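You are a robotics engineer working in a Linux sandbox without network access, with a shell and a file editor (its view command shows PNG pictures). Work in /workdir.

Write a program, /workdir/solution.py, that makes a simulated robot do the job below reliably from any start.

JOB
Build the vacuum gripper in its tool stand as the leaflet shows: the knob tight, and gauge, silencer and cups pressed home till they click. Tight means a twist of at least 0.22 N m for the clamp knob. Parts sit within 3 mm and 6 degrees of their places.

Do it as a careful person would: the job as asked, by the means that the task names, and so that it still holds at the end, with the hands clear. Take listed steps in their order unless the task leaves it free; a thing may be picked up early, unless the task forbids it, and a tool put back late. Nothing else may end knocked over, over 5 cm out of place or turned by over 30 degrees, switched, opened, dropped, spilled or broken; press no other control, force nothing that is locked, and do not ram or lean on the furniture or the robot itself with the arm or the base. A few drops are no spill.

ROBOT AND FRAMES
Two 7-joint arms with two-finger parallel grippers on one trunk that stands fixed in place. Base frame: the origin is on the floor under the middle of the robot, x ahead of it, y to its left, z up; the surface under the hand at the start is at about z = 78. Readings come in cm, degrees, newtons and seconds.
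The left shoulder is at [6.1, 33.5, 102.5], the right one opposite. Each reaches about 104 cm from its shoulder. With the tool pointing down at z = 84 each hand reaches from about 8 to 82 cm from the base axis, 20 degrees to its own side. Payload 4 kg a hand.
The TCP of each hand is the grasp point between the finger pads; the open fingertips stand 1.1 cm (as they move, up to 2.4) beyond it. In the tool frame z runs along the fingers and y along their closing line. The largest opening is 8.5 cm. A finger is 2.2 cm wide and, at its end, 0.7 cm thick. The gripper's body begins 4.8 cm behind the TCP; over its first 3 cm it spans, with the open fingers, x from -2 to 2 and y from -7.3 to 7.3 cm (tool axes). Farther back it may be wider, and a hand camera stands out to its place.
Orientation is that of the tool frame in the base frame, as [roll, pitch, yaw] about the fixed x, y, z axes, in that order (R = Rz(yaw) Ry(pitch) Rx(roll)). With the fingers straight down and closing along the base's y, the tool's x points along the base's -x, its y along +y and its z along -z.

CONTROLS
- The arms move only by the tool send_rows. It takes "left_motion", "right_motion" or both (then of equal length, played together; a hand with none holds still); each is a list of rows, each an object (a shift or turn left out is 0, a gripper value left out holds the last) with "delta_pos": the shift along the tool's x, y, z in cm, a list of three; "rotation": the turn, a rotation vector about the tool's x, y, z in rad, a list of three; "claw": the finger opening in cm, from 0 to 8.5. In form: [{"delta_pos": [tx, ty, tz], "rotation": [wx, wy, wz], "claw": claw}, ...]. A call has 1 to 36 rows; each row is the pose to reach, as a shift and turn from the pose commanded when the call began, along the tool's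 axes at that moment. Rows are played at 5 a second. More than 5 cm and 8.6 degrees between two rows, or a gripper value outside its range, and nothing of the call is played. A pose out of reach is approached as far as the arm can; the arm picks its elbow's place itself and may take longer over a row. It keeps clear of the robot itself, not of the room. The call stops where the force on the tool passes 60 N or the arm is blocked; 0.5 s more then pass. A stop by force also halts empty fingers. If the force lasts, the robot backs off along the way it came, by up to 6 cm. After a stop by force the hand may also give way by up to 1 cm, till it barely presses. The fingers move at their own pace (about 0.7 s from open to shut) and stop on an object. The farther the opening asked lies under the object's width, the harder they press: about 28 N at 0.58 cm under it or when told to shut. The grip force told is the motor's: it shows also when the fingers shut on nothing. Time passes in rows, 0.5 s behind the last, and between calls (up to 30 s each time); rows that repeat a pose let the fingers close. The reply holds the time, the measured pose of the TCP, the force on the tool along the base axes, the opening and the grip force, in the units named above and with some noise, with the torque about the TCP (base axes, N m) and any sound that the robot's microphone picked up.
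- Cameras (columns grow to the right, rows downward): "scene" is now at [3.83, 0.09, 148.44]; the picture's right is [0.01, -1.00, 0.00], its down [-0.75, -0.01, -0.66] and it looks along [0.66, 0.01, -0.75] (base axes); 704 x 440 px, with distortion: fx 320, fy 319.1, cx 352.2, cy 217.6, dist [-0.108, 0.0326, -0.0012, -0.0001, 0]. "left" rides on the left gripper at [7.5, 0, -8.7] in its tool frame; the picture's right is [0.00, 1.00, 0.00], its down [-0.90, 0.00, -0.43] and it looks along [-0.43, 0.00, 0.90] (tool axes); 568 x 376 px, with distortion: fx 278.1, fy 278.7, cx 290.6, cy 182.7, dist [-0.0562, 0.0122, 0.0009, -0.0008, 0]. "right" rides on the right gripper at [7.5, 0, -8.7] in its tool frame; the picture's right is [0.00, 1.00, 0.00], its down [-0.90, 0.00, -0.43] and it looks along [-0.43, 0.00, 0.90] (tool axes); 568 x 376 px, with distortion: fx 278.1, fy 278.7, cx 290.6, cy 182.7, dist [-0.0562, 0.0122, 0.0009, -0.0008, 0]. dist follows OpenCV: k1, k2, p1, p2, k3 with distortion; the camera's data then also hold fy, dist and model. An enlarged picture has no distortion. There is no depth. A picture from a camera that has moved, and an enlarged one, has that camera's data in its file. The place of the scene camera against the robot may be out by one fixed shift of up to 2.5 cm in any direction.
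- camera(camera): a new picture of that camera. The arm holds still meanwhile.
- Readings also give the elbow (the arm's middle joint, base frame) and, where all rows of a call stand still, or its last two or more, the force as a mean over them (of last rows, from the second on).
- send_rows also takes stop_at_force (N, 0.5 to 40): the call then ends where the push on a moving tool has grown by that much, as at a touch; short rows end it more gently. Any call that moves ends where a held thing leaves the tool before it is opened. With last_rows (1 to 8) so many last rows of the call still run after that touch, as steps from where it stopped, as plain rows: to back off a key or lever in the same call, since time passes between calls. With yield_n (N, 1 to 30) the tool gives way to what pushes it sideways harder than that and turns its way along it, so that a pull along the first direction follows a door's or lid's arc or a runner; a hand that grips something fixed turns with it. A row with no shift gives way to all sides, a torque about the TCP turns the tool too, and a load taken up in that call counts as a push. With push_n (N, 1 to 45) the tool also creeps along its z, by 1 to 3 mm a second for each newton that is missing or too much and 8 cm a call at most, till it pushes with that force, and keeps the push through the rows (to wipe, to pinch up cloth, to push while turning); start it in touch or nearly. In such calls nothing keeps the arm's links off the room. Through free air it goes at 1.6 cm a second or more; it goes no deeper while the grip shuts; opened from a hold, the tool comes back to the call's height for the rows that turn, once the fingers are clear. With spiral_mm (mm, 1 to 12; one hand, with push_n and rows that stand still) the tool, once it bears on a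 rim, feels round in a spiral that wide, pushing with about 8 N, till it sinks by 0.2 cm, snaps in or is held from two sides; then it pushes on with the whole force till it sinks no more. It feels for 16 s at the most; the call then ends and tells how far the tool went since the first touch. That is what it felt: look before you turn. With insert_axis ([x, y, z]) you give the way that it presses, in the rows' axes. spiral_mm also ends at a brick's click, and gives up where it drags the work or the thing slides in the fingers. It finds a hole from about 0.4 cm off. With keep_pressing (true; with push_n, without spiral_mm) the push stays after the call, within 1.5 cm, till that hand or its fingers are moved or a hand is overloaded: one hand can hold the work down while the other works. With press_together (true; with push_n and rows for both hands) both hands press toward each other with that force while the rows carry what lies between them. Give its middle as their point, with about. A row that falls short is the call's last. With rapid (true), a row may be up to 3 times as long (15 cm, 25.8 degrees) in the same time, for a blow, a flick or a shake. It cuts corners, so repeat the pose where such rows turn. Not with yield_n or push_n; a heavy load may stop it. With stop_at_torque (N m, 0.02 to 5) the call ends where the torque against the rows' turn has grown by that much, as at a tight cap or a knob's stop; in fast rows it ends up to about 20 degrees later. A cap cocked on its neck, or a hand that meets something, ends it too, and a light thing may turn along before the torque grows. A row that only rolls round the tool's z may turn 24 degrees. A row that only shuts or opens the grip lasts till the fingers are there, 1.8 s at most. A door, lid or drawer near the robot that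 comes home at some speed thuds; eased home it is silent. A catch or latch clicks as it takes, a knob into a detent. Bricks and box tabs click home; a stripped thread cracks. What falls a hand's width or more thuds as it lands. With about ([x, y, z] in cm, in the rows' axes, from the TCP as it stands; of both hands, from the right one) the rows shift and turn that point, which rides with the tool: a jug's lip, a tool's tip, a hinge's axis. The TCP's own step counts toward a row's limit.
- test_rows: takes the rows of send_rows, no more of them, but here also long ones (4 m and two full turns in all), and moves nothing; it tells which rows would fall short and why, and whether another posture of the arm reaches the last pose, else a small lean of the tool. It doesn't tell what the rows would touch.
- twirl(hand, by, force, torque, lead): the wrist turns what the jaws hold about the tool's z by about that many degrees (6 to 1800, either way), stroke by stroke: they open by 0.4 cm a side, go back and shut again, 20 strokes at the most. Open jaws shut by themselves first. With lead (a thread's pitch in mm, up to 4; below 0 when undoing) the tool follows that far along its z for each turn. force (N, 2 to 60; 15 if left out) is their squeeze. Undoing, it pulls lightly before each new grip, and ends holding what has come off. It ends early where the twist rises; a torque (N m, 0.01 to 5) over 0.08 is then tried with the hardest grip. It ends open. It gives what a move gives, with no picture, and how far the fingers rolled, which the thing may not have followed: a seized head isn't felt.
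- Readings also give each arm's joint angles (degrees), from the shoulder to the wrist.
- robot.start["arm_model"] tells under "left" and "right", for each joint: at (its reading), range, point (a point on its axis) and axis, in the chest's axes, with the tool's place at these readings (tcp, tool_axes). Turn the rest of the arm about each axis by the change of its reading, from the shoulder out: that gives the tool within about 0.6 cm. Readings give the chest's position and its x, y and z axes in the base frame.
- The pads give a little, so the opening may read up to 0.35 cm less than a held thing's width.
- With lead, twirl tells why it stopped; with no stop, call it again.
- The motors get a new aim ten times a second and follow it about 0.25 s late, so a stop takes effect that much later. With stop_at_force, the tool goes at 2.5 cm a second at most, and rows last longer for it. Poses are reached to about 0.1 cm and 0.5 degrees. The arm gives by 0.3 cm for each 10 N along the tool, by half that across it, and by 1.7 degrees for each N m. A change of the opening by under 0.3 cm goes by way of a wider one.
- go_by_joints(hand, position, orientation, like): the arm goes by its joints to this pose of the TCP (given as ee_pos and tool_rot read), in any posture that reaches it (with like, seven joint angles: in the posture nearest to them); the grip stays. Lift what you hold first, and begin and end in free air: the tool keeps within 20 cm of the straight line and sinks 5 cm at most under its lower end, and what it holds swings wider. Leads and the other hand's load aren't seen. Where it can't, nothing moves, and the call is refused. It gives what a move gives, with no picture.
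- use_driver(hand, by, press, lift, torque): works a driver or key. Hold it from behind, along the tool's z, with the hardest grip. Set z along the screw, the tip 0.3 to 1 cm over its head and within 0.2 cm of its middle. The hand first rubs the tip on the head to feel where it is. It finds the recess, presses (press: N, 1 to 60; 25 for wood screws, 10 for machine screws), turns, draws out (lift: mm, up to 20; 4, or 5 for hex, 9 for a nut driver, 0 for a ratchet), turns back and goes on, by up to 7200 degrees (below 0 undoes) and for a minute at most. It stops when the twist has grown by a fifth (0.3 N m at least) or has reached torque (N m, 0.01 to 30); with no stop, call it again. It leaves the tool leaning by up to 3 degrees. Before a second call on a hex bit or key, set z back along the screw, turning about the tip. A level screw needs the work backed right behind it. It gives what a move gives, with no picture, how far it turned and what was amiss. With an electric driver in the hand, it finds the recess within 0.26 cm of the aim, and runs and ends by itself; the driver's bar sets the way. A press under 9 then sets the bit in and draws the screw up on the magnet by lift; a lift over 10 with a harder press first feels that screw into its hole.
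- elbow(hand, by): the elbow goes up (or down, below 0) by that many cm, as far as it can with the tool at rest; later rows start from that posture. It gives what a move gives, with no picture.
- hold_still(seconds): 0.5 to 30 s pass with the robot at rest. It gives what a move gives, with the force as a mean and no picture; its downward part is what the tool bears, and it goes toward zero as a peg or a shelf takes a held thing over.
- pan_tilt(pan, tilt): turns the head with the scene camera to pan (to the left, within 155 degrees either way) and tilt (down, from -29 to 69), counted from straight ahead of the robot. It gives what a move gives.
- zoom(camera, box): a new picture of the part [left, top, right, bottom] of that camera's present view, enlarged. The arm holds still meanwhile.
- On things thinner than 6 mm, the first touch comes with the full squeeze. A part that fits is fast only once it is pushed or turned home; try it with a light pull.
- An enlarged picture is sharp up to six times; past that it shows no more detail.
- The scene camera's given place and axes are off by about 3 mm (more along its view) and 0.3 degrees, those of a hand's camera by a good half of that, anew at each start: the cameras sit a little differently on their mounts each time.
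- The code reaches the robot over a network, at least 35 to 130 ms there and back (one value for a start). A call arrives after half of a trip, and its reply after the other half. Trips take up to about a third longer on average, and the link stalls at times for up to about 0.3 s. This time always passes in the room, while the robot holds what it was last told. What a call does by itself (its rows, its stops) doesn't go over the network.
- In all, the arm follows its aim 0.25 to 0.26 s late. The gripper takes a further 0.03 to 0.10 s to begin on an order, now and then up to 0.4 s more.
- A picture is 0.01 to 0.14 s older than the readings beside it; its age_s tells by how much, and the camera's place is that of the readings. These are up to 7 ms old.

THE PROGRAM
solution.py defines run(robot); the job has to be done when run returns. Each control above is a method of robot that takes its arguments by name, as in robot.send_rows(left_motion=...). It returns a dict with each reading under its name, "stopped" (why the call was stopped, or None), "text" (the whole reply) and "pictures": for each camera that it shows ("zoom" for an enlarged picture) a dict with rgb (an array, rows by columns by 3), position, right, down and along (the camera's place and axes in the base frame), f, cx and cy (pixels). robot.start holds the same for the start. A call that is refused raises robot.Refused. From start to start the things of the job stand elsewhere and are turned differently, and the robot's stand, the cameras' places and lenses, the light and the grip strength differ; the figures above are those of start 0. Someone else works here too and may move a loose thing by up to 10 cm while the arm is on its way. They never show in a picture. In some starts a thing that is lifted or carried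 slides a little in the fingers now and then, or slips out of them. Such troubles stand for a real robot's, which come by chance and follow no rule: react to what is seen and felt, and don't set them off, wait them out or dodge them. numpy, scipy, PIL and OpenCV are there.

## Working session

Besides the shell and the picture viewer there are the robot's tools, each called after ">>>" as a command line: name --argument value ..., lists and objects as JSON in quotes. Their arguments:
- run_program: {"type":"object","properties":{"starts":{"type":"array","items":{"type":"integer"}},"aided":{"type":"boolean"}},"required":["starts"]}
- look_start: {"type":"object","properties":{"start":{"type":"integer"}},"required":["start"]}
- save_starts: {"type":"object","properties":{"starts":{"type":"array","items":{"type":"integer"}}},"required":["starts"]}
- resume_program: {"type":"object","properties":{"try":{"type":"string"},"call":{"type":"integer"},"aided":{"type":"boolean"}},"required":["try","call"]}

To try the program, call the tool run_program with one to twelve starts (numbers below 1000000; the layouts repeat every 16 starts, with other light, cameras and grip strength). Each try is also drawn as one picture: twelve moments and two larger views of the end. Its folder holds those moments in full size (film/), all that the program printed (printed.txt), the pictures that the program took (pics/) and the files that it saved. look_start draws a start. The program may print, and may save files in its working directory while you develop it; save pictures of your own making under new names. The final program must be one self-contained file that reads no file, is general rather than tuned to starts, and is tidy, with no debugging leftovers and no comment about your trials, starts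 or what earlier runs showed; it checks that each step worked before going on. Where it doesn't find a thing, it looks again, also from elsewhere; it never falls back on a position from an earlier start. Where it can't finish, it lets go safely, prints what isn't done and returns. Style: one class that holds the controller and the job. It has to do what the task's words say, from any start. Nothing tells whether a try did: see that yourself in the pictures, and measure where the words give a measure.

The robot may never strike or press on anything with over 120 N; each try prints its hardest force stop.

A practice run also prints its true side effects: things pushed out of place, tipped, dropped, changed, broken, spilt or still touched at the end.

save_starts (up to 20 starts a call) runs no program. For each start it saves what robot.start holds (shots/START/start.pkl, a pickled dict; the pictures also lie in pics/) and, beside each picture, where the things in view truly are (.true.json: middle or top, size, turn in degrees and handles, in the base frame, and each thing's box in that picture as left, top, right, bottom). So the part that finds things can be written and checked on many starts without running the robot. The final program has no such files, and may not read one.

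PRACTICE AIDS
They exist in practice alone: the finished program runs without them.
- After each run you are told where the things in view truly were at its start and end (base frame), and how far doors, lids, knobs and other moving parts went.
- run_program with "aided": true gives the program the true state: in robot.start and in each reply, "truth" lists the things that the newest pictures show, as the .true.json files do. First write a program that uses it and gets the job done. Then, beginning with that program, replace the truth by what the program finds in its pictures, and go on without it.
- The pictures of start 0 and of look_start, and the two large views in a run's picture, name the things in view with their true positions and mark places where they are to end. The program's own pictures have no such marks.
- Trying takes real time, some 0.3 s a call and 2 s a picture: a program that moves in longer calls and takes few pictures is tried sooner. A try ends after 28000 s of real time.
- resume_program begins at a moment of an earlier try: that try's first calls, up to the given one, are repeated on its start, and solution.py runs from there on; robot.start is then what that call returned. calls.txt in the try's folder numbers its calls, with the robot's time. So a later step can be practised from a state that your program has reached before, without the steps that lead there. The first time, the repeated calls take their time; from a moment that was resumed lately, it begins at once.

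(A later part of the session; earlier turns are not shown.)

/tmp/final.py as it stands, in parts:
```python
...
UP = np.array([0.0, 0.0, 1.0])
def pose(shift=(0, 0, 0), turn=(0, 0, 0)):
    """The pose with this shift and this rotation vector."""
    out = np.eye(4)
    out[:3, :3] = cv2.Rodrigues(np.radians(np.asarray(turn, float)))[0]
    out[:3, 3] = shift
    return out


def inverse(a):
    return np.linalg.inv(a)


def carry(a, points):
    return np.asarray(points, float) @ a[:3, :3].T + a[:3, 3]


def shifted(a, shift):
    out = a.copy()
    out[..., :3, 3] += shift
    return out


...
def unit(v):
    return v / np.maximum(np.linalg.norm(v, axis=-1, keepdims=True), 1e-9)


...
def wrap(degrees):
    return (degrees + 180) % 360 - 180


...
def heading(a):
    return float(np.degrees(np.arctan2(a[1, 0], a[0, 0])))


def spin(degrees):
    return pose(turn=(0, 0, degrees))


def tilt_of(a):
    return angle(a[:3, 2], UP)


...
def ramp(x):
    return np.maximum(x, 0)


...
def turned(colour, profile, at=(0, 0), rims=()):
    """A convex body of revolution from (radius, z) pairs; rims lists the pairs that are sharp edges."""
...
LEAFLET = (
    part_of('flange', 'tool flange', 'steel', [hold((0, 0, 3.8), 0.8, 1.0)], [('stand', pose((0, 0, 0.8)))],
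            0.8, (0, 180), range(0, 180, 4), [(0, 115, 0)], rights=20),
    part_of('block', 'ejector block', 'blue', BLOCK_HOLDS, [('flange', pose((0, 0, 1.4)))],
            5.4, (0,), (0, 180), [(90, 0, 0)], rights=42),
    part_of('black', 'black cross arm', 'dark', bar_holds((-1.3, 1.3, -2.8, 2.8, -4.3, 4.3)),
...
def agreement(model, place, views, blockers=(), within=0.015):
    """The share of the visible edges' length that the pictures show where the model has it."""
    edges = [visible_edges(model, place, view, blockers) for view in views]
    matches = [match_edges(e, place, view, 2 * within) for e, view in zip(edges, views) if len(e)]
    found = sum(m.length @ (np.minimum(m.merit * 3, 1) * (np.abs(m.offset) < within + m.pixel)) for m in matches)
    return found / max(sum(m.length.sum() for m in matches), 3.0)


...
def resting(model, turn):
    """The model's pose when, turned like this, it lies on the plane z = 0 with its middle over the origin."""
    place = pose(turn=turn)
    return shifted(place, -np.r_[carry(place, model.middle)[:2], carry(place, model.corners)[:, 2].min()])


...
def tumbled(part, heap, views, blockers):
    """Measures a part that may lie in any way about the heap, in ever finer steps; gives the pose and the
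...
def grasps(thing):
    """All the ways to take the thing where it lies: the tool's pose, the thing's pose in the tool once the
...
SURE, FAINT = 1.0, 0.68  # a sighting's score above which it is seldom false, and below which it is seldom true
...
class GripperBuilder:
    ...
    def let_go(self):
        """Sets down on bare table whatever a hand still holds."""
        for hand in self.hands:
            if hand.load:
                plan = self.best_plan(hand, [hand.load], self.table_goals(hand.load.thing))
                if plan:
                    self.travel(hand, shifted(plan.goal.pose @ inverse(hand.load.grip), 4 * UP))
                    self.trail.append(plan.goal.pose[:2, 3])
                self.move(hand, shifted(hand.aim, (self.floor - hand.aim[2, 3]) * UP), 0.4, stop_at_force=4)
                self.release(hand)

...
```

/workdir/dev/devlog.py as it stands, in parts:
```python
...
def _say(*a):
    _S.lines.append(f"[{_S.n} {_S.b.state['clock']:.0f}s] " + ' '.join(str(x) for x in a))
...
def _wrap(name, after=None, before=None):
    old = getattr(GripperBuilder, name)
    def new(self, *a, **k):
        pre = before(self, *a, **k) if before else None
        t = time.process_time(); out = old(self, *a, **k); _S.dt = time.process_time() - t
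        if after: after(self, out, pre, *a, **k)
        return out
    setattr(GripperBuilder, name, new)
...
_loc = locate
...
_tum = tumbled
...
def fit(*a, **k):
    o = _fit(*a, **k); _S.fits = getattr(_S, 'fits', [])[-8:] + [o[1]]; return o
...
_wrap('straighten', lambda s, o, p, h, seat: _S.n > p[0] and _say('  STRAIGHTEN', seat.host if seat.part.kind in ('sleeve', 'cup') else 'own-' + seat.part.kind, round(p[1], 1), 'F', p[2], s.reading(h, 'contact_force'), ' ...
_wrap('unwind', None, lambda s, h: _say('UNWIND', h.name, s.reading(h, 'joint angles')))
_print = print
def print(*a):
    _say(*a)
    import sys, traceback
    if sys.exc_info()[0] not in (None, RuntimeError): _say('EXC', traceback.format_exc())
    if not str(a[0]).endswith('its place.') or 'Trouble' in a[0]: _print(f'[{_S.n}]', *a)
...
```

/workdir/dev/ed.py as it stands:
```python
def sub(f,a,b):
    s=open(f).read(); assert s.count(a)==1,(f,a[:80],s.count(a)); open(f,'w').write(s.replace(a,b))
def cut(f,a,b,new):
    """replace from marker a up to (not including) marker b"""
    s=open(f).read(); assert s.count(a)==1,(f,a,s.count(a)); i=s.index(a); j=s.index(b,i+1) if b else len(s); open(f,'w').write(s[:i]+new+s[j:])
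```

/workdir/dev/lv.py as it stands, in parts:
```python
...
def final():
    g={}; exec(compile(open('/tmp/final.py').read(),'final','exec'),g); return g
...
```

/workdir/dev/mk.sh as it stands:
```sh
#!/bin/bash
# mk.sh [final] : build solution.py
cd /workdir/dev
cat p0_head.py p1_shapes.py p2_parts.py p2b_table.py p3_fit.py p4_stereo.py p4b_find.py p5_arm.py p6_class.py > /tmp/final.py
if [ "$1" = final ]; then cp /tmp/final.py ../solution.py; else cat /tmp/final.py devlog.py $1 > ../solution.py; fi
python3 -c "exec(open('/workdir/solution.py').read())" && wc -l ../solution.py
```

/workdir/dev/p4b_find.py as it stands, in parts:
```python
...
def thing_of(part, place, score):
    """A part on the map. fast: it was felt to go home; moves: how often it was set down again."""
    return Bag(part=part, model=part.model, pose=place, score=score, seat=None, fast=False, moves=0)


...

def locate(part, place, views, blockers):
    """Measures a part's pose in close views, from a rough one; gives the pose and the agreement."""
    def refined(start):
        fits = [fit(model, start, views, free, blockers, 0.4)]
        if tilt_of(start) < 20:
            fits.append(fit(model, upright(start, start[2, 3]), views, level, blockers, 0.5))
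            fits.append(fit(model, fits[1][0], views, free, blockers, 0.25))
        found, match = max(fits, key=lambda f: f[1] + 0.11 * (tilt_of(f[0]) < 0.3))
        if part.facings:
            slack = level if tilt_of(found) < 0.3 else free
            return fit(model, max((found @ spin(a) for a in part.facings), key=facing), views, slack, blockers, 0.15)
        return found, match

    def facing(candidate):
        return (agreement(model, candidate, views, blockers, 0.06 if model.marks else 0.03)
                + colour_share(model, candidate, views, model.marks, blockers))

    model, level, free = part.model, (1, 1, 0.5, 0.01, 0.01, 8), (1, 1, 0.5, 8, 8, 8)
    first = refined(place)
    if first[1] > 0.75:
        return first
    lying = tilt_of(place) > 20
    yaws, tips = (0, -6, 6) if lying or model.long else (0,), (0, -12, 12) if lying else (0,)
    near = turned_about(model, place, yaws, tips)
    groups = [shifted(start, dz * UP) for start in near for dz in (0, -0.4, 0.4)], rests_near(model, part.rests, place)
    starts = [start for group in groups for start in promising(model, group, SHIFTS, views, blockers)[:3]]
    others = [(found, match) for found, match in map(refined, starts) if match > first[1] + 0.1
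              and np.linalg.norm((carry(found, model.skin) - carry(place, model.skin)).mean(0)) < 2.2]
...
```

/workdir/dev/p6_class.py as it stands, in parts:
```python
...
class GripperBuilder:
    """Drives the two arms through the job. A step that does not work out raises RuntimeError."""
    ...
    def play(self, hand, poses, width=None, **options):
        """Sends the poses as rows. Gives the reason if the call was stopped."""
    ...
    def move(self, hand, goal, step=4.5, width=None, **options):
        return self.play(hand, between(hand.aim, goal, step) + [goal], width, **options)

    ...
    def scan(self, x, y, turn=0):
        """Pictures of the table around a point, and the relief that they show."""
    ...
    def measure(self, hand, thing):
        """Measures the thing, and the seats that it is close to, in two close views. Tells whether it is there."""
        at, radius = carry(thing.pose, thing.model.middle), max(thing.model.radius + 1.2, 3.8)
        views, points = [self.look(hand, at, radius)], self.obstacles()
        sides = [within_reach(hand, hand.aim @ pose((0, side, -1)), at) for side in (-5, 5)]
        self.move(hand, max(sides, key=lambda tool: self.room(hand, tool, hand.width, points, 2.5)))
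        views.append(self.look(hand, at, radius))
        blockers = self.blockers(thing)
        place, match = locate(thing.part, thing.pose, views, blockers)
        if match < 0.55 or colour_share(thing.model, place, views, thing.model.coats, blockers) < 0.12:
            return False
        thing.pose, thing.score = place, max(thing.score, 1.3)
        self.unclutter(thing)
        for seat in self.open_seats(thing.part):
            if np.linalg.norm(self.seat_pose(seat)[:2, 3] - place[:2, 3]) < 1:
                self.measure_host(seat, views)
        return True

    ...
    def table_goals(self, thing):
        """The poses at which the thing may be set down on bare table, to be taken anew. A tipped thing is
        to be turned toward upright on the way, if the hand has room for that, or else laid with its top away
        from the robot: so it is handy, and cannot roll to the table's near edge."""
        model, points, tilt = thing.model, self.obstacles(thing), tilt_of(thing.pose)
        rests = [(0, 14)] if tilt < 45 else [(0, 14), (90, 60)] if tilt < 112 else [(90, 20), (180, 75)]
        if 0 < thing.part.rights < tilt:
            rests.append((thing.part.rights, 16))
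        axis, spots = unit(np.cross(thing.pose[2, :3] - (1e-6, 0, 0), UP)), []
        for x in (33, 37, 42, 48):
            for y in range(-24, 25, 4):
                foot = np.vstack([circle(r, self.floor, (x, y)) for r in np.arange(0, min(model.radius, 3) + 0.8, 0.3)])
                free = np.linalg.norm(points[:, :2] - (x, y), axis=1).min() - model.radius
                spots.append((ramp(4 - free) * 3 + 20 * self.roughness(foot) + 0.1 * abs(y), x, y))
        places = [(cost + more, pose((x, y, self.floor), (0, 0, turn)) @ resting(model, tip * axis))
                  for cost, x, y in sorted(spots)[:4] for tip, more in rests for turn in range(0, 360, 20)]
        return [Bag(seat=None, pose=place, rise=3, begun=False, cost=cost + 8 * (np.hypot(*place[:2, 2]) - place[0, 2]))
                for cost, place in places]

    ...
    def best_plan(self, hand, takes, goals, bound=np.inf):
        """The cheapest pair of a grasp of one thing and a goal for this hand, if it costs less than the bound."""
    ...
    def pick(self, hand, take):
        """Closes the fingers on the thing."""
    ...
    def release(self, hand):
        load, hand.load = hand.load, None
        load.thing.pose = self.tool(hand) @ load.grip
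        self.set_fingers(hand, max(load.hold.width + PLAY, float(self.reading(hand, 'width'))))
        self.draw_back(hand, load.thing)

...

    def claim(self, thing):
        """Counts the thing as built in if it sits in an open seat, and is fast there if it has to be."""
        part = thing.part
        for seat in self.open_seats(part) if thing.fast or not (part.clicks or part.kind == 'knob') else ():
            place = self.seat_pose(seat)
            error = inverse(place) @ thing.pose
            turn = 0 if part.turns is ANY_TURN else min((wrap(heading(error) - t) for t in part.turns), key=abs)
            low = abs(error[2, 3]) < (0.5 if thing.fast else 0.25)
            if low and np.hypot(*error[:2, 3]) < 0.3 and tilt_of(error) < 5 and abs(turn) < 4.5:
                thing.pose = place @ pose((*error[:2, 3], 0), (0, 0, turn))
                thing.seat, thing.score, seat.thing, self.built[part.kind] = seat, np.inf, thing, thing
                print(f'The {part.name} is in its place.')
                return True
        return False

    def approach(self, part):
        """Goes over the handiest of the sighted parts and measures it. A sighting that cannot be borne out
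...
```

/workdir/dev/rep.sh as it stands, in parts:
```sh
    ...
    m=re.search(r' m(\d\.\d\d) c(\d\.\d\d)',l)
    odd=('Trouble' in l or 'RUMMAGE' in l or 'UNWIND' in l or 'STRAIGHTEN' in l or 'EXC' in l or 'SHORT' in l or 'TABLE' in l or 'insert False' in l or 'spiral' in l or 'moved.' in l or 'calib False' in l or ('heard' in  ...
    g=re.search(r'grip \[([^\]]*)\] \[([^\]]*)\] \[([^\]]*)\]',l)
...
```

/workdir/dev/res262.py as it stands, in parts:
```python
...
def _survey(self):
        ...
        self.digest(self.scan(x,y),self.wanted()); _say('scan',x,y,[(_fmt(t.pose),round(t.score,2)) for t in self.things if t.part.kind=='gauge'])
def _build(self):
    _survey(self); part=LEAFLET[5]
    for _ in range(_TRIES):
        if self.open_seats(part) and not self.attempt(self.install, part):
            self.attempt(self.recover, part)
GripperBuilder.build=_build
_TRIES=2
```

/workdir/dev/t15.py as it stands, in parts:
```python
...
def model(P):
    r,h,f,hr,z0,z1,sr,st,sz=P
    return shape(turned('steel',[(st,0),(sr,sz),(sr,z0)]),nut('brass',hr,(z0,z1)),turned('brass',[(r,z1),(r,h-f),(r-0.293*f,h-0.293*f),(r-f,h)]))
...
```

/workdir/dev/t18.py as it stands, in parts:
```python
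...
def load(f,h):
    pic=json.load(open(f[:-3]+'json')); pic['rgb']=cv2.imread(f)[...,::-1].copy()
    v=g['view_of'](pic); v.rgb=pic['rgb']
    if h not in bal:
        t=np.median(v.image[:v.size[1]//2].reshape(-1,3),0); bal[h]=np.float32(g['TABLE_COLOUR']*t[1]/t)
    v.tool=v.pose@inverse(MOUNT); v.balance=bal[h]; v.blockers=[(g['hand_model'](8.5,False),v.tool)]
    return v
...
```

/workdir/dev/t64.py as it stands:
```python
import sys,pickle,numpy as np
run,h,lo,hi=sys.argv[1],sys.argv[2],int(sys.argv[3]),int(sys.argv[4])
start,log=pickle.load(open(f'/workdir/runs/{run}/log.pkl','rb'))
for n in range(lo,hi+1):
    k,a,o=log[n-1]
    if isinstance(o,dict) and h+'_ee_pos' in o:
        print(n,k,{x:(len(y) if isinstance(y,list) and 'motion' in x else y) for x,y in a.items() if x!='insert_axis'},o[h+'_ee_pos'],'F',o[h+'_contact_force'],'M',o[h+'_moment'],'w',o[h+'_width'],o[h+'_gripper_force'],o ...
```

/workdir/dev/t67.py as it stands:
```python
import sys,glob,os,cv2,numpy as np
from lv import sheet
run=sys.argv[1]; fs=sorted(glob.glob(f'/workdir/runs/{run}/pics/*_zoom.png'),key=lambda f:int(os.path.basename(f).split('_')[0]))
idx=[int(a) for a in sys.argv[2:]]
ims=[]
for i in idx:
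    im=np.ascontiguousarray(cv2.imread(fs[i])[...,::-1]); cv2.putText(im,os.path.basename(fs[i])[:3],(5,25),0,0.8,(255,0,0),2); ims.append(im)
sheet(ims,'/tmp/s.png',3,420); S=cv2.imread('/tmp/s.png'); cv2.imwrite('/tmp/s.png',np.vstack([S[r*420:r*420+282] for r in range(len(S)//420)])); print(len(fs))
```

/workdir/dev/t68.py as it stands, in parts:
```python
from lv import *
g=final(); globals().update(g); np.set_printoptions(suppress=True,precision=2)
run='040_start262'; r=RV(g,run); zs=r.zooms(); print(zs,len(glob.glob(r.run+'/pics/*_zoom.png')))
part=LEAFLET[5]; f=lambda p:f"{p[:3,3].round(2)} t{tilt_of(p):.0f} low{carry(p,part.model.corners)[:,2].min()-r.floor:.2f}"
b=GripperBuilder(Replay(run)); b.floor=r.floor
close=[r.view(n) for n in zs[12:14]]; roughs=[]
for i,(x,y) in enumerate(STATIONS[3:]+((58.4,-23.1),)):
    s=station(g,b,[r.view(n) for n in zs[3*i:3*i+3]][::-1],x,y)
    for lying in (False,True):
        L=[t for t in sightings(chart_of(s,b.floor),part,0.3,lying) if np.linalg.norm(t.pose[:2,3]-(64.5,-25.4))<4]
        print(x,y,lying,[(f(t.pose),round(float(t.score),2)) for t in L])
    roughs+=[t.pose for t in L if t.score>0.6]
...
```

```bash
cd /workdir/dev; python3 - <<'E'
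from ed import *
f='p4b_find.py'
sub(f,'''def locate(part, place, views, blockers):
    """Measures a part's pose in close views, from a rough one; gives the pose and the agreement."""
    def refined(start):
''','''def locate(part, place, views, blockers, floor):
    """Measures a part's pose in close views, from a rough one. Gives the pose and the agreement, which counts
    for less where the part would reach into the table."""
    def sunk(candidate):
        return ramp(floor - 0.4 - carry(candidate, model.corners)[:, 2].min())

    def refined(start):
''')
sub(f,'''            slack = level if tilt_of(found) < 0.3 else free
            return fit(model, max((found @ spin(a) for a in part.facings), key=facing), views, slack, blockers, 0.15)
        return found, match
''','''            turned = max((found @ spin(a) for a in part.facings), key=facing)
            found, match = fit(model, turned, views, level if tilt_of(found) < 0.3 else free, blockers, 0.15)
        return found, match - 0.5 * sunk(found)
''')
sub(f,'''    first = refined(place)
''','''    place = shifted(place, sunk(place) * UP)
    first = refined(place)
''')
f='p6_class.py'
sub(f,"locate(thing.part, thing.pose, views, blockers)","locate(thing.part, thing.pose, views, blockers, self.floor)")
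sub(f,'''    def claim(self, thing):
        """Counts the thing as built in if it sits in an open seat, and is fast there if it has to be."""
''','''    def turn_in_seat(self, thing, seat, turn):
        """Turns a seated round part by this angle, or by as much of it as an arm can, and presses it home
        again. Tells whether it is then seen there."""
        thing.moves += 1
        goals = [Bag(seat=seat, angle=a, pose=thing.pose @ spin(a), rise=0, cost=0.4 * abs(turn - a))
                 for a in {np.clip(turn, -most, most) for most in (15, 30, 60, 90, 120)}]
        plans = [plan for hand in self.hands if (plan := self.best_plan(hand, grasps(thing), goals))]
        if not plans:
            raise RuntimeError(f'no way was found to turn the {thing.part.name}')
        plan = min(plans, key=lambda plan: plan.cost)
        hand = plan.hand
        self.pick(hand, plan.take)
        arc = [thing.pose @ spin(a) @ inverse(thing.pose) @ hand.aim for a in np.linspace(0, plan.goal.angle, 20)]
        self.play(hand, arc + arc[-1:], stop_at_force=8)
        thing.fast = bool(self.move(hand, shifted(hand.aim, -0.9 * UP), 0.3, stop_at_force=6))
        self.release(hand)
        return self.measure(hand, thing)

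    def claim(self, thing):
        """Counts the thing as built in if it sits in an open seat, and is fast there if it has to be. The gauge
        is first turned to face as in the leaflet."""
''')
sub(f,'''                thing.pose = place @ pose((*error[:2, 3], 0), (0, 0, turn))
''','''                thing.pose = place @ pose((*error[:2, 3], 0), (0, 0, turn))
                if part.kind == 'gauge' and abs(heading(error)) > 5.5:
                    thing.pose = thing.pose @ spin(heading(error))
                    if thing.moves < 8:
                        return self.turn_in_seat(thing, seat, -heading(error)) and self.claim(thing)
                    print('Not done: the vacuum gauge does not face as in the leaflet.')
''')
sub('p4b_find.py',"moves: how often it was set down again.","moves: how often it was set down or turned.")
f='devlog.py'
sub(f,"""def locate(part, place, views, blockers):
    p, m = _loc(part, place, views, blockers)""","""def locate(part, place, views, blockers, floor):
    p, m = _loc(part, place, views, blockers, floor)""")
sub(f,"_wrap('unwind',","_wrap('turn_in_seat', lambda s, o, p, t, seat, a: _say('  TURNED', o, t.fast), lambda s, t, seat, a: _say('  TURN', round(a, 1)))\n_wrap('unwind',")
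sub('rep.sh',"'UNWIND' in l or 'STRAIGHTEN' in l","'UNWIND' in l or 'TURN' in l")
sub('res262.py',"def _build(self):\n    _survey(self); part=LEAFLET[5]","def _build(self):\n    _survey(self); self.scan(46,30); part=LEAFLET[5]")
sub('res262.py',"_TRIES=2","_TRIES=7")
E
./mk.sh res262.py; awk 'length>120' p*.py; python3 t68.py | tail -5
```

```text
2004 ../solution.py
[ 66.61 -26.    78.69] t64 low0.39 -> [ 64.53 -25.43  82.46] t180 low0.52 0.86 0.75 mark 0.0
[ 67.67 -25.77  78.75] t66 low0.41 -> [ 64.53 -25.43  82.45] t180 low0.52 0.83 0.75 mark 0.0
[ 64.5 -25.4  78.4] t0 low0.42 -> [ 64.57 -25.45  82.46] t180 low0.53 0.89 0.73 mark 0.0
[ 64.5 -25.4  77.5] t0 low-0.48 -> [ 64.52 -25.43  82.45] t180 low0.52 0.83 0.79 mark 0.0
[ 64.5 -25.4  75.8] t0 low-2.18 -> [ 64.52 -25.43  82.45] t180 low0.52 0.83 0.79 mark 0.0
```

>>> resume_program --try "036_start262" --call 270

```text
start 262: the program ran to its end; ended at 778 s after 120 calls; force stops 0; side effects: none; picture: runs/041_start262/film.png
truly, at the start (base frame, cm): tool stand middle [62.9, 2.7, 78.8], turned -89.0 degrees; tool flange middle [51.1, 3.3, 81.4], turned -24.0 degrees; ejector block middle [51.1, 36.4, 79.9], turned 90.0 degrees; black cross arm middle [77.9, 32.8, 80.1], turned 110.0 degrees; orange cross arm middle [70.8, 14.7, 80.1], turned -1.0 degrees; spacer sleeve middle [46.6, -8.0, 78.9], turned 180.0 degrees; spacer sleeve middle [62.5, -8.6, 78.9], turned 72.0 degrees; spacer sleeve middle [57.3, -35.9, 79.3], turned -44.0 degrees; spacer sleeve middle [50.5, -33.6, 79.3], turned -40.0 degrees; clamp knob middle [72.3, 5.5, 78.9], turned 89.0 degrees; vacuum gauge middle [58.4, -23.1, 80.4], turned 96.0 degrees; bronze silencer middle [51.4, -4.3, 80.1], turned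 -123.0 degrees; suction cup middle [76.2, -18.6, 79.3], turned -43.0 degrees; suction cup middle [77.1, -3.7, 79.3], turned 159.0 degrees; suction cup middle [58.3, -14.0, 79.7], turned -71.0 degrees; suction cup middle [69.3, -29.6, 79.7], turned -30.0 degrees
truly, at the end (base frame, cm): tool stand middle [62.9, 2.7, 78.8], turned -89.0 degrees; tool flange middle [51.1, 2.9, 81.4], turned -24.0 degrees; ejector block middle [63.5, 2.7, 81.1], turned -79.0 degrees; black cross arm middle [63.5, 2.6, 84.1], turned -35.0 degrees; orange cross arm middle [63.5, 2.0, 84.8], turned 48.0 degrees; spacer sleeve middle [46.6, -8.0, 78.9], turned 180.0 degrees; spacer sleeve middle [62.5, -8.6, 78.9], turned 72.0 degrees; spacer sleeve middle [57.3, -35.9, 79.3], turned -44.0 degrees; spacer sleeve middle [50.5, -33.6, 79.3], turned -40.0 degrees; clamp knob middle [65.9, 0.7, 84.3], turned 64.0 degrees; vacuum gauge middle [62.4, 8.2, 83.1], turned -88.0 degrees; bronze silencer middle [51.4, -4.3, 80.1], turned -123.0 degrees; suction cup middle [76.2, -18.6, 79.3], turned -43.0 degrees; suction cup middle [77.1, -3.7, 79.3], turned 159.0 degrees; suction cup middle [58.3, -14.0, 79.7], turned -71.0 degrees; suction cup middle [69.3, -29.6, 79.7], turned -30.0 degrees
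[117] Not done: silencer, spacer sleeve, spacer sleeve, spacer sleeve, spacer sleeve, suction cup, suction cup, suction cup, suction cup.
real 185 cpu 23 MB 233
```

```bash
cd /workdir/dev; cut -c1-170 ../runs/041_start262/dev.txt | tail -n +6; python3 t64.py 041_start262 left 92 117 | cut -c1-190
```

```text
[40 619s] plan gauge right c68.6 hold(0, 0, 3.3) take [ 65.1 -26.1  81.1] y133 lean[25. 24.] -> TABLE [36.3  0.4 80.5] y146 lean[-30. -46.] (0.3s)
[47 633s]   locate gauge [ 64.59 -25.48  82.46] y-23.5 t179.7 moved [ 0.16 -0.07  0.15] m0.83 c0.65
[47 633s] plan gauge right c82.3 hold(0, 0, 3.3) take [ 64.7 -25.5  81.1] y-174 lean[-1.  5.] -> TABLE [33.1  0.1 80.6] y-119 lean[-4.  2.] (0.2s)
[53 644s] elbow {'hand': 'right', 'by': 25} ->  {'right_ee_pos': [64.83, -25.54, 82.59]}
[56 650s]   grip [-0.03  0.01 -0.  ] [ 0.  -0.   0.3] [0.8  0.8  0.78] w 3.14 37.9
[59 656s] plan gauge right c70.9 hold(0, 0, 3.3) take [34.1 -0.  80.8] y1 lean[-1. 45.] -> TABLE [32.4  0.3 80.7] y-30 lean[-23. -39.] (0.3s)
[64 663s]   locate gauge [32.97 -0.12 82.06] y-148.9 t179.5 moved [ 0.   -0.07 -0.03] m0.92 c0.53
[64 663s] plan gauge right c80.6 hold(0, 0, 3.3) take [31.8  0.2 80.8] y162 lean[-14. -42.] -> TABLE [32.3  0.3 80.7] y-52 lean[-25. -40.] (0.5s)
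[65 663s] elbow {'hand': 'right', 'by': 25} ->  {'right_ee_pos': [39.92, -4.88, 86.57]}
[74 691s]   grip [ 0.    0.01 -0.  ] [-0.  -0.   0.2] [0.93] w 3.22 37.5
[77 697s] plan gauge right c50.6 hold(0, 0, 3.3) take [34.9 -2.  80.7] y-46 lean[40. 38.] -> seat [61.9  8.1 85.6] y5 lean[  3. -35.] (0.7s)
[82 704s]   locate gauge [32.31  1.75 79.81] y-135.6 t91.8 moved [0.59 0.35 0.08] m0.97 c0.80
[82 704s] plan gauge right c53.5 hold(0, 0, 3.3) take [35.5 -1.6 80.7] y-46 lean[38. 36.] -> seat [61.8  8.6 85.5] y-21 lean[-14. -37.] (0.7s)
[83 704s] elbow {'hand': 'right', 'by': 25} ->  {'right_ee_pos': [43.16, -3.32, 85.35]}
[91 726s]   grip [0.05 0.   0.01] [-0.  -0.   1.2] [0.91] w 3.14 38.3
[91 726s]   host block [-0.    0.07  0.  ] [ 0.   0.  -0.5] 0.95
[94 729s] send_rows {'push_n': 9} ->  {}
[96 732s] heard snap
[96 732s] send_rows {'push_n': 9, 'spiral_mm': 3} -> stopped in row 4 (right hand): it sank and bears again, or is held from two sides; the com {'the right tool went sinc
[96 739s]   insert True err [-0.53  0.16  0.15] F [-0.4  1.   1.3] calls 5
[101 744s]   locate gauge [62.4   8.35 81.14] y-134.0 t0.0 moved [-0.51  0.15  0.18] m0.87 c0.81
[101 744s]   host block [-0.09 -0.12  0.  ] [0.  0.  1.8] 0.8
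[101 744s]   seat error [-0.08 -0.21  0.18] y-46.4 t0.0
[101 744s]   TURN 46.4
[114 772s]   locate gauge [62.44  8.13 81.01] y-88.1 t0.0 moved [ 0.12 -0.02 -0.03] m0.93 c0.88
[114 772s]   host block [-0.  0.  0.] [0. 0. 0.] 0.31
[114 772s]   TURNED True True
[114 772s]   seat error [ 0.15 -0.19  0.05] y-0.5 t0.0
[114 772s] The vacuum gauge is in its place.
[115 772s] elbow {'hand': 'left', 'by': 25} ->  {'left_ee_pos': [60.95, 12.92, 94.05]}
[117 778s] Not done: silencer, spacer sleeve, spacer sleeve, spacer sleeve, spacer sleeve, suction cup, suction cup, suction cup, suction cup.
92 send_rows {'right_motion': 3, 'stop_at_force': 8} [38.01, 46.8, 101.1] F [0.3, 0.2, -0.5] M [-0.02, -0.01, 0.01] w 8.53 0.1  
93 send_rows {'right_motion': 8, 'stop_at_force': 8} [38.01, 46.8, 101.1] F [0.8, 0.2, -0.5] M [0.01, -0.02, -0.01] w 8.53 0.1  stopped in row 5 (right hand): the force on the tool changed
94 send_rows {'right_motion': 4, 'push_n': 9} [37.99, 46.8, 101.11] F [0.3, -0.1, 0.1] M [0.01, 0.01, 0.03] w 8.53 0.1  
95 send_rows {'right_motion': 6, 'stop_at_force': 8} [38.0, 46.8, 101.1] F [0.0, 0.0, -0.1] M [0.0, 0.01, -0.01] w 8.53 0.0  stopped in row 4 (right hand): the force on the tool changed
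96 send_rows {'right_motion': 4, 'push_n': 9, 'spiral_mm': 3} [38.01, 46.8, 101.1] F [-0.2, -0.7, 0.3] M [-0.04, -0.02, -0.04] w 8.53 0.1 snap stopped in row 4 (right hand): it sank and bear
97 send_rows {'right_motion': 1} [38.01, 46.8, 101.1] F [-0.1, 0.8, -0.6] M [-0.02, 0.02, -0.04] w 8.53 0.2  
98 send_rows {'right_motion': 6} [38.01, 46.8, 101.1] F [0.6, 0.0, -0.3] M [0.01, -0.01, -0.01] w 8.53 0.1  
100 send_rows {'right_motion': 3} [38.01, 46.79, 101.09] F [0.6, -0.4, 0.2] M [-0.01, -0.01, 0.01] w 8.53 0.1  
103 send_rows {'right_motion': 24} [38.01, 46.8, 101.1] F [-0.3, 0.2, -0.3] M [0.01, 0.0, -0.03] w 8.53 0.2  
105 send_rows {'left_motion': 18} [62.42, 8.15, 92.93] F [-0.1, 0.3, -0.3] M [-0.01, -0.06, -0.04] w 4.1 0.0  
106 send_rows {'left_motion': 13, 'stop_at_force': 5} [62.4, 8.14, 85.97] F [-0.8, 0.4, 0.1] M [0.04, 0.0, -0.02] w 4.1 0.0  
107 send_rows {'left_motion': 1} [62.45, 8.21, 86.05] F [1.5, 1.7, -0.2] M [0.06, -0.02, 0.0] w 3.15 37.3  
108 send_rows {'left_motion': 21, 'stop_at_force': 8} [62.41, 8.17, 86.05] F [-0.1, -0.5, 2.7] M [0.03, -0.02, -0.06] w 3.15 38.0  
109 send_rows {'left_motion': 5, 'stop_at_force': 6} [62.41, 8.17, 86.05] F [-0.3, -0.9, 0.3] M [-0.04, 0.01, -0.04] w 3.15 37.3  stopped in row 4 (left hand): the force on the tool changed 
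110 send_rows {'left_motion': 1} [62.38, 8.26, 86.03] F [-0.2, 0.1, 0.0] M [-0.02, -0.01, 0.01] w 4.09 0.1  
111 send_rows {'left_motion': 7} [62.42, 8.35, 93.13] F [0.5, -0.1, 0.8] M [-0.01, 0.03, 0.01] w 4.09 0.0  
113 send_rows {'left_motion': 3} [60.91, 12.99, 94.02] F [-0.1, -0.2, -0.5] M [-0.01, -0.02, 0.01] w 4.09 0.0  
115 elbow {'hand': 'left', 'by': 25} [60.95, 12.92, 94.05] F [-0.1, 0.8, 0.3] M [-0.03, -0.04, 0.03] w 4.09 0.1  
117 send_rows {'left_motion': 17} [37.62, 46.88, 101.1] F [-0.7, 0.4, -0.6] M [-0.01, 0.0, -0.04] w 4.09 0.0  
```

```bash
cd /workdir/dev; python3 - <<'E'
from ed import *
f='p6_class.py'
sub(f,'''        axis, spots = unit(np.cross(thing.pose[2, :3] - (1e-6, 0, 0), UP)), []
''','''        level, spots = unit(np.cross(thing.pose[2, :3] - (1e-6, 0, 0), UP)), []
        axes = [carry(spin(a), level) for a in range(0, 360, 60)] if tilt > 170 and not model.long else [level]
''')
sub(f,'''        places = [(cost + more, pose((x, y, self.floor), (0, 0, turn)) @ resting(model, tip * axis))
''','''        places = [(cost + more, pose((x, y, self.floor), (0, 0, turn)) @ resting(model, tip * axis)) for axis in axes
''')
import json,numpy as np
for n in range(16):
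    d=json.load(open(f'/workdir/shots/{n}/pics/000_scene.true.json'))
    d=d['things'] if isinstance(d,dict) and 'things' in d else d
    for t in d:
        if t['name']=='tool stand':
            c=np.array(t['centre'][:2]); a=np.radians(t['yaw']); print(n,c,t['yaw'],'gauge seat',(c-5.6*np.array([np.cos(a),np.sin(a)])).round())
E
cat > askew.py <<'E'

# ---- practice: put the gauge in off its facing, so that it has to be turned in its port
_sg = GripperBuilder.seat_goals
def _seat_goals(self, thing):
    goals = _sg(self, thing)
    if thing.part.kind == 'gauge':
        want = (180, 90, -60, -150)[int(self.built['stand'].pose[0, 3]) % 4]
        for goal in goals: goal.cost = 0.1 * abs(wrap(heading(goal.turn) - want))
    return goals
GripperBuilder.seat_goals = _seat_goals
E
./mk.sh askew.py; awk 'length>120' p*.py
```

```text
0 [67.  -2.2] -86.0 gauge seat [67.  3.]
1 [56.6 -2.3] -94.0 gauge seat [57.  3.]
2 [66.3  8. ] -90.0 gauge seat [66. 14.]
3 [64.4 -2.7] -99.0 gauge seat [65.  3.]
4 [66.5 -3. ] 9.0 gauge seat [61. -4.]
5 [61.3 -2.5] -91.0 gauge seat [61.  3.]
6 [62.9  2.7] -89.0 gauge seat [63.  8.]
7 [64.7 -1.7] -103.0 gauge seat [66.  4.]
8 [58.9  1.6] 25.0 gauge seat [54. -1.]
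9 [69.7  9.8] 88.0 gauge seat [70.  4.]
10 [69.   6.4] 98.0 gauge seat [70.  1.]
11 [56.3  6.8] 74.0 gauge seat [55.  1.]
12 [68.  10.3] 87.0 gauge seat [68.  5.]
13 [61.8  6. ] -92.0 gauge seat [62. 12.]
14 [59.  10.9] 46.0 gauge seat [55.  7.]
15 [62.1 -0.4] -92.0 gauge seat [62.  5.]
1983 ../solution.py
```

>>> run_program --starts '[264,265,266,268]'

```text
start 264: the simulator could not run this start; take another

start 265: the simulator could not run this start; take another

start 266: the simulator could not run this start; take another

start 268: the simulator could not run this start; take another
```

```bash
cd /workdir; ls runs | tail -5; free -m; df -h /workdir /tmp | cat; ps aux --sort=-%mem | head -8 | cut -c1-180; for d in runs/042*; do ls -la $d; tail -3 $d/printed.txt $d/calls.txt; done 2>&1 | head -40; tail -15 solution.py
```

```text
041_start262
042_start264
042_start265
042_start266
042_start268
               total        used        free      shared  buff/cache   available
Mem:            3984         317        3493          13         397        3667
Swap:              0           0           0
Filesystem      Size  Used Avail Use% Mounted on
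/dev/vda        252G  2.3G   79G   3% /
/dev/vda        252G  2.3G   79G   3% /
USER       PID %CPU %MEM    VSZ   RSS TTY      STAT START   TIME COMMAND
root         1  0.4  0.3  66224 13712 ?        S<Ll 12:19   0:12 /process_api --firecracker-init --addr 0.0.0.0:2024 --max-ws-buffer-size 32768 --block-local-connections --log-vsoc
agent     1518  0.0  0.1   5772  4732 ?        Ss   12:20   0:00 bash /dev/fd/3
agent     2328  0.0  0.1   7112  4216 ?        R    13:08   0:00 ps aux --sort=-%mem
agent     2330  0.0  0.0   7696  3380 ?        S    13:08   0:00 cut -c1-180
agent     2329  0.0  0.0   7696  3288 ?        S    13:08   0:00 head -8
agent     2319  0.0  0.0   5772  2956 ?        S    13:08   0:00 bash /dev/fd/3
total 132
drwxr-xr-x   4 agent agent   4096 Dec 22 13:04 .
drwxr-xr-x 125 agent agent   4096 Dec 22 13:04 ..
drwxr-xr-x   2 agent agent  12288 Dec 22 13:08 .link
drwxr-xr-x   2 agent agent   4096 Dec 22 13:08 pics
-rw-r--r--   1 agent agent      0 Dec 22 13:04 printed.txt
-rw-r--r--   1 agent agent 109037 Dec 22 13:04 solution.py
tail: option used in invalid context -- 3
total 136
drwxr-xr-x   4 agent agent   4096 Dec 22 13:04 .
drwxr-xr-x 125 agent agent   4096 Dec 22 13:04 ..
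drwxr-xr-x   2 agent agent  12288 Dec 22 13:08 .link
drwxr-xr-x   2 agent agent   4096 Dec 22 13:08 pics
-rw-r--r--   1 agent agent    132 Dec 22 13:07 printed.txt
-rw-r--r--   1 agent agent 109037 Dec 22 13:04 solution.py
tail: option used in invalid context -- 3
total 136
drwxr-xr-x   4 agent agent   4096 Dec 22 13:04 .
drwxr-xr-x 125 agent agent   4096 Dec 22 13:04 ..
drwxr-xr-x   2 agent agent  12288 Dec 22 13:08 .link
drwxr-xr-x   2 agent agent   4096 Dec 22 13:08 pics
-rw-r--r--   1 agent agent    138 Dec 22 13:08 printed.txt
-rw-r--r--   1 agent agent 109037 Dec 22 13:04 solution.py
tail: option used in invalid context -- 3
total 132
drwxr-xr-x   4 agent agent   4096 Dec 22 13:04 .
drwxr-xr-x 125 agent agent   4096 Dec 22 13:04 ..
drwxr-xr-x   2 agent agent  12288 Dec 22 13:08 .link
drwxr-xr-x   2 agent agent   4096 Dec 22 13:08 pics
-rw-r--r--   1 agent agent      0 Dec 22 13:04 printed.txt
-rw-r--r--   1 agent agent 109037 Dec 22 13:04 solution.py
tail: option used in invalid context -- 3
    try: _S.b.run()
    finally:
        if type(robot).__name__ != 'Replay':
            pickle.dump((robot.start, _LOG), open('log.pkl', 'wb')); open('dev.txt', 'w').write('\n'.join(_S.lines) + '\n')
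            _print('real', round(time.time() - _S.t0), 'cpu', round(time.process_time()), 'MB', __import__('resource').getrusage(0).ru_maxrss // 1024)

# ---- practice: put the gauge in off its facing, so that it has to be turned in its port
_sg = GripperBuilder.seat_goals
def _seat_goals(self, thing):
    goals = _sg(self, thing)
    if thing.part.kind == 'gauge':
        want = (180, 90, -60, -150)[int(self.built['stand'].pose[0, 3]) % 4]
        for goal in goals: goal.cost = 0.1 * abs(wrap(heading(goal.turn) - want))
    return goals
GripperBuilder.seat_goals = _seat_goals
```

```bash
cd /workdir; for d in runs/042*; do echo $d $(ls $d/pics | wc -l); cat $d/printed.txt; done
```

```text
runs/042_start264 104
runs/042_start265 108
[116] Trouble: the tool flange slipped out of the fingers.
[131] Trouble: locate() missing 1 required positional argument: 'floor'.
runs/042_start266 110
[161] Trouble: the black cross arm does not sit in the fingers as it should.
[179] Trouble: the black cross arm is not where it was seen.
runs/042_start268 104
```

```bash
cd /workdir/dev; grep -n "locate(\|tumbled(" p*.py devlog.py; sed -n '/^def tumbled/,$p' p4b_find.py; ls ../runs/042_start266/pics/*.png | tail -12 | xargs -n1 basename | tr '\n' ' '; python3 t67.py 042_start266 -11 -10 -9 -8 -7 -6 -5 -4 -3 -2 -1
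```

```text
p4b_find.py:218:def locate(part, place, views, blockers, floor):
p4b_find.py:277:def tumbled(part, heap, views, blockers):
p4b_find.py:290:    return locate(part, max(fits, key=lambda f: f[1])[0], views, blockers)
p6_class.py:289:                place, match = tumbled(part, heap, views, sure)
p6_class.py:426:        place, match = locate(thing.part, thing.pose, views, blockers, self.floor)
devlog.py:41:def locate(part, place, views, blockers, floor):
devlog.py:45:def tumbled(part, heap, views, blockers):
def tumbled(part, heap, views, blockers):
    """Measures a part that may lie in any way about the heap, in ever finer steps; gives the pose and the
    agreement."""
    model, chance, core = part.model, np.random.default_rng(0), pose(part.spots.mean(0))
    yaws, span, sway = ((-4, 0, 4), (3, 1.2, 1.2), (15, 5, 3)) if model.long else (range(0, 180, 30), 1.5, 15)
    places = [heap @ spin(yaw) @ pose(turn=(roll, 0, 0)) @ inverse(core) for yaw in yaws for roll in range(0, 360, 30)]
    for scale in (1, 0.55, 0.3):
        shifts = (scale * chance.uniform(-1, 1, (400, 3)) * span) @ heap[:3, :3].T
        places = [place for place in places if tilt_of(place) < np.max(part.rests) + 15]
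        best = promising(model, places, shifts, views, blockers, 0.3 * scale)[:6]
        places = best + [place @ core @ pose(turn=scale * chance.normal(0, sway, 3)) @ inverse(core)
                         for place in best for _ in range(8)]
    fits = [fit(model, place, views, (1, 1, 1, 10, 10, 10), blockers, 0.4) for place in best]
    return locate(part, max(fits, key=lambda f: f[1])[0], views, blockers)
174_zoom.png 179_zoom.png 181_zoom.png 190_zoom.png 200_zoom.png 202_zoom.png 205_zoom.png 208_zoom.png 210_zoom.png 213_zoom.png 216_zoom.png 218_zoom.png 52
```

View /tmp/s.png

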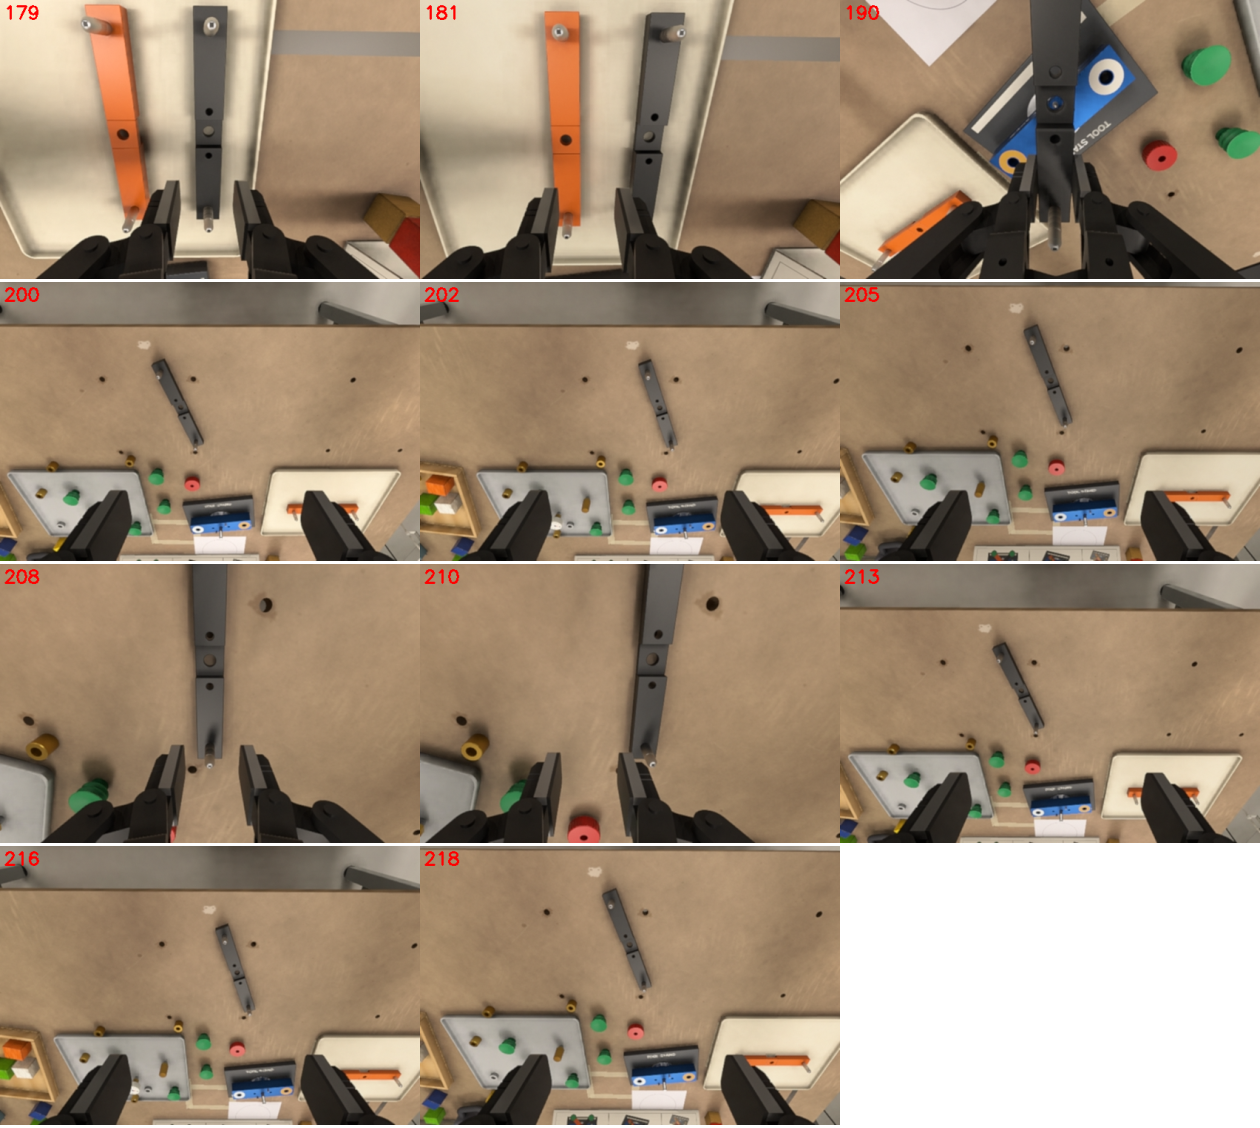

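```bash
cd /workdir/dev; python3 - <<'E'
from ed import *
sub('p4b_find.py',"def tumbled(part, heap, views, blockers):","def tumbled(part, heap, views, blockers, floor):")
sub('p4b_find.py',"key=lambda f: f[1])[0], views, blockers)\n","key=lambda f: f[1])[0], views, blockers, floor)\n")
f='p6_class.py'
sub(f,"tumbled(part, heap, views, sure)","tumbled(part, heap, views, sure, self.floor)")
sub(f,'''        """Sets down on bare table whatever a hand still holds."""
        for hand in self.hands:
            if hand.load:
''','''        """Sets down on bare table whatever a hand still holds. How it comes to lie is then to be seen anew."""
        for hand in self.hands:
            if hand.load:
                hand.load.thing.score = SURE
''')
sub('devlog.py',"""def tumbled(part, heap, views, blockers):
    t = time.process_time(); p, m = _tum(part, heap, views, blockers)""","""def tumbled(part, heap, views, blockers, floor):
    t = time.process_time(); p, m = _tum(part, heap, views, blockers, floor)""")
E
cat > lint.py <<'E'
"""static checks of /tmp/final.py: argument counts, undefined and unused names"""
import ast,re,collections,inspect,builtins
src=open('/tmp/final.py').read(); t=ast.parse(src); g={}; exec(src,g); C=g['GripperBuilder']
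for n in ast.walk(t):
    if isinstance(n,ast.Call) and not any(isinstance(a,ast.Starred) for a in n.args) and all(k.arg for k in n.keywords):
        f,pre=None,[]
        if isinstance(n.func,ast.Name) and inspect.isfunction(g.get(n.func.id)): f=g[n.func.id]
        if isinstance(n.func,ast.Attribute) and getattr(n.func.value,'id','')=='self':
            f,pre=getattr(C,n.func.attr,None),[0]
            if not f: print('no method',n.func.attr)
        if f:
            try: inspect.signature(f).bind(*pre,*n.args,**{k.arg:0 for k in n.keywords})
            except TypeError as e: print('line',n.lineno,ast.unparse(n.func),e)
names=collections.Counter(re.findall(r'[A-Za-z_]\w*',src))
print('unused',[n for n in list(g)+list(vars(C)) if names[n]<2 and n[:2]!='__'])
for f in t.body+[m for c in t.body if isinstance(c,ast.ClassDef) for m in c.body]:
    if isinstance(f,ast.FunctionDef):
        W=list(ast.walk(f))
        st={x.id for x in W if isinstance(x,ast.Name) and isinstance(x.ctx,ast.Store)}|{x.arg for x in W if isinstance(x,ast.arg)}|{x.name for x in W[1:] if isinstance(x,(ast.FunctionDef,ast.ExceptHandler))}
        ld={x.id for x in W if isinstance(x,ast.Name) and isinstance(x.ctx,ast.Load)}
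        if st-ld-{'_','self'}: print('unused local',f.name,st-ld-{'_','self'})
        if ld-st-set(g)-set(dir(builtins)): print('undefined',f.name,ld-st-set(g)-set(dir(builtins)))
print('long lines',sum(len(l)>120 for l in src.splitlines()))
E
./mk.sh askew.py; python3 lint.py
```

```text
1984 ../solution.py
unused []
long lines 0
```

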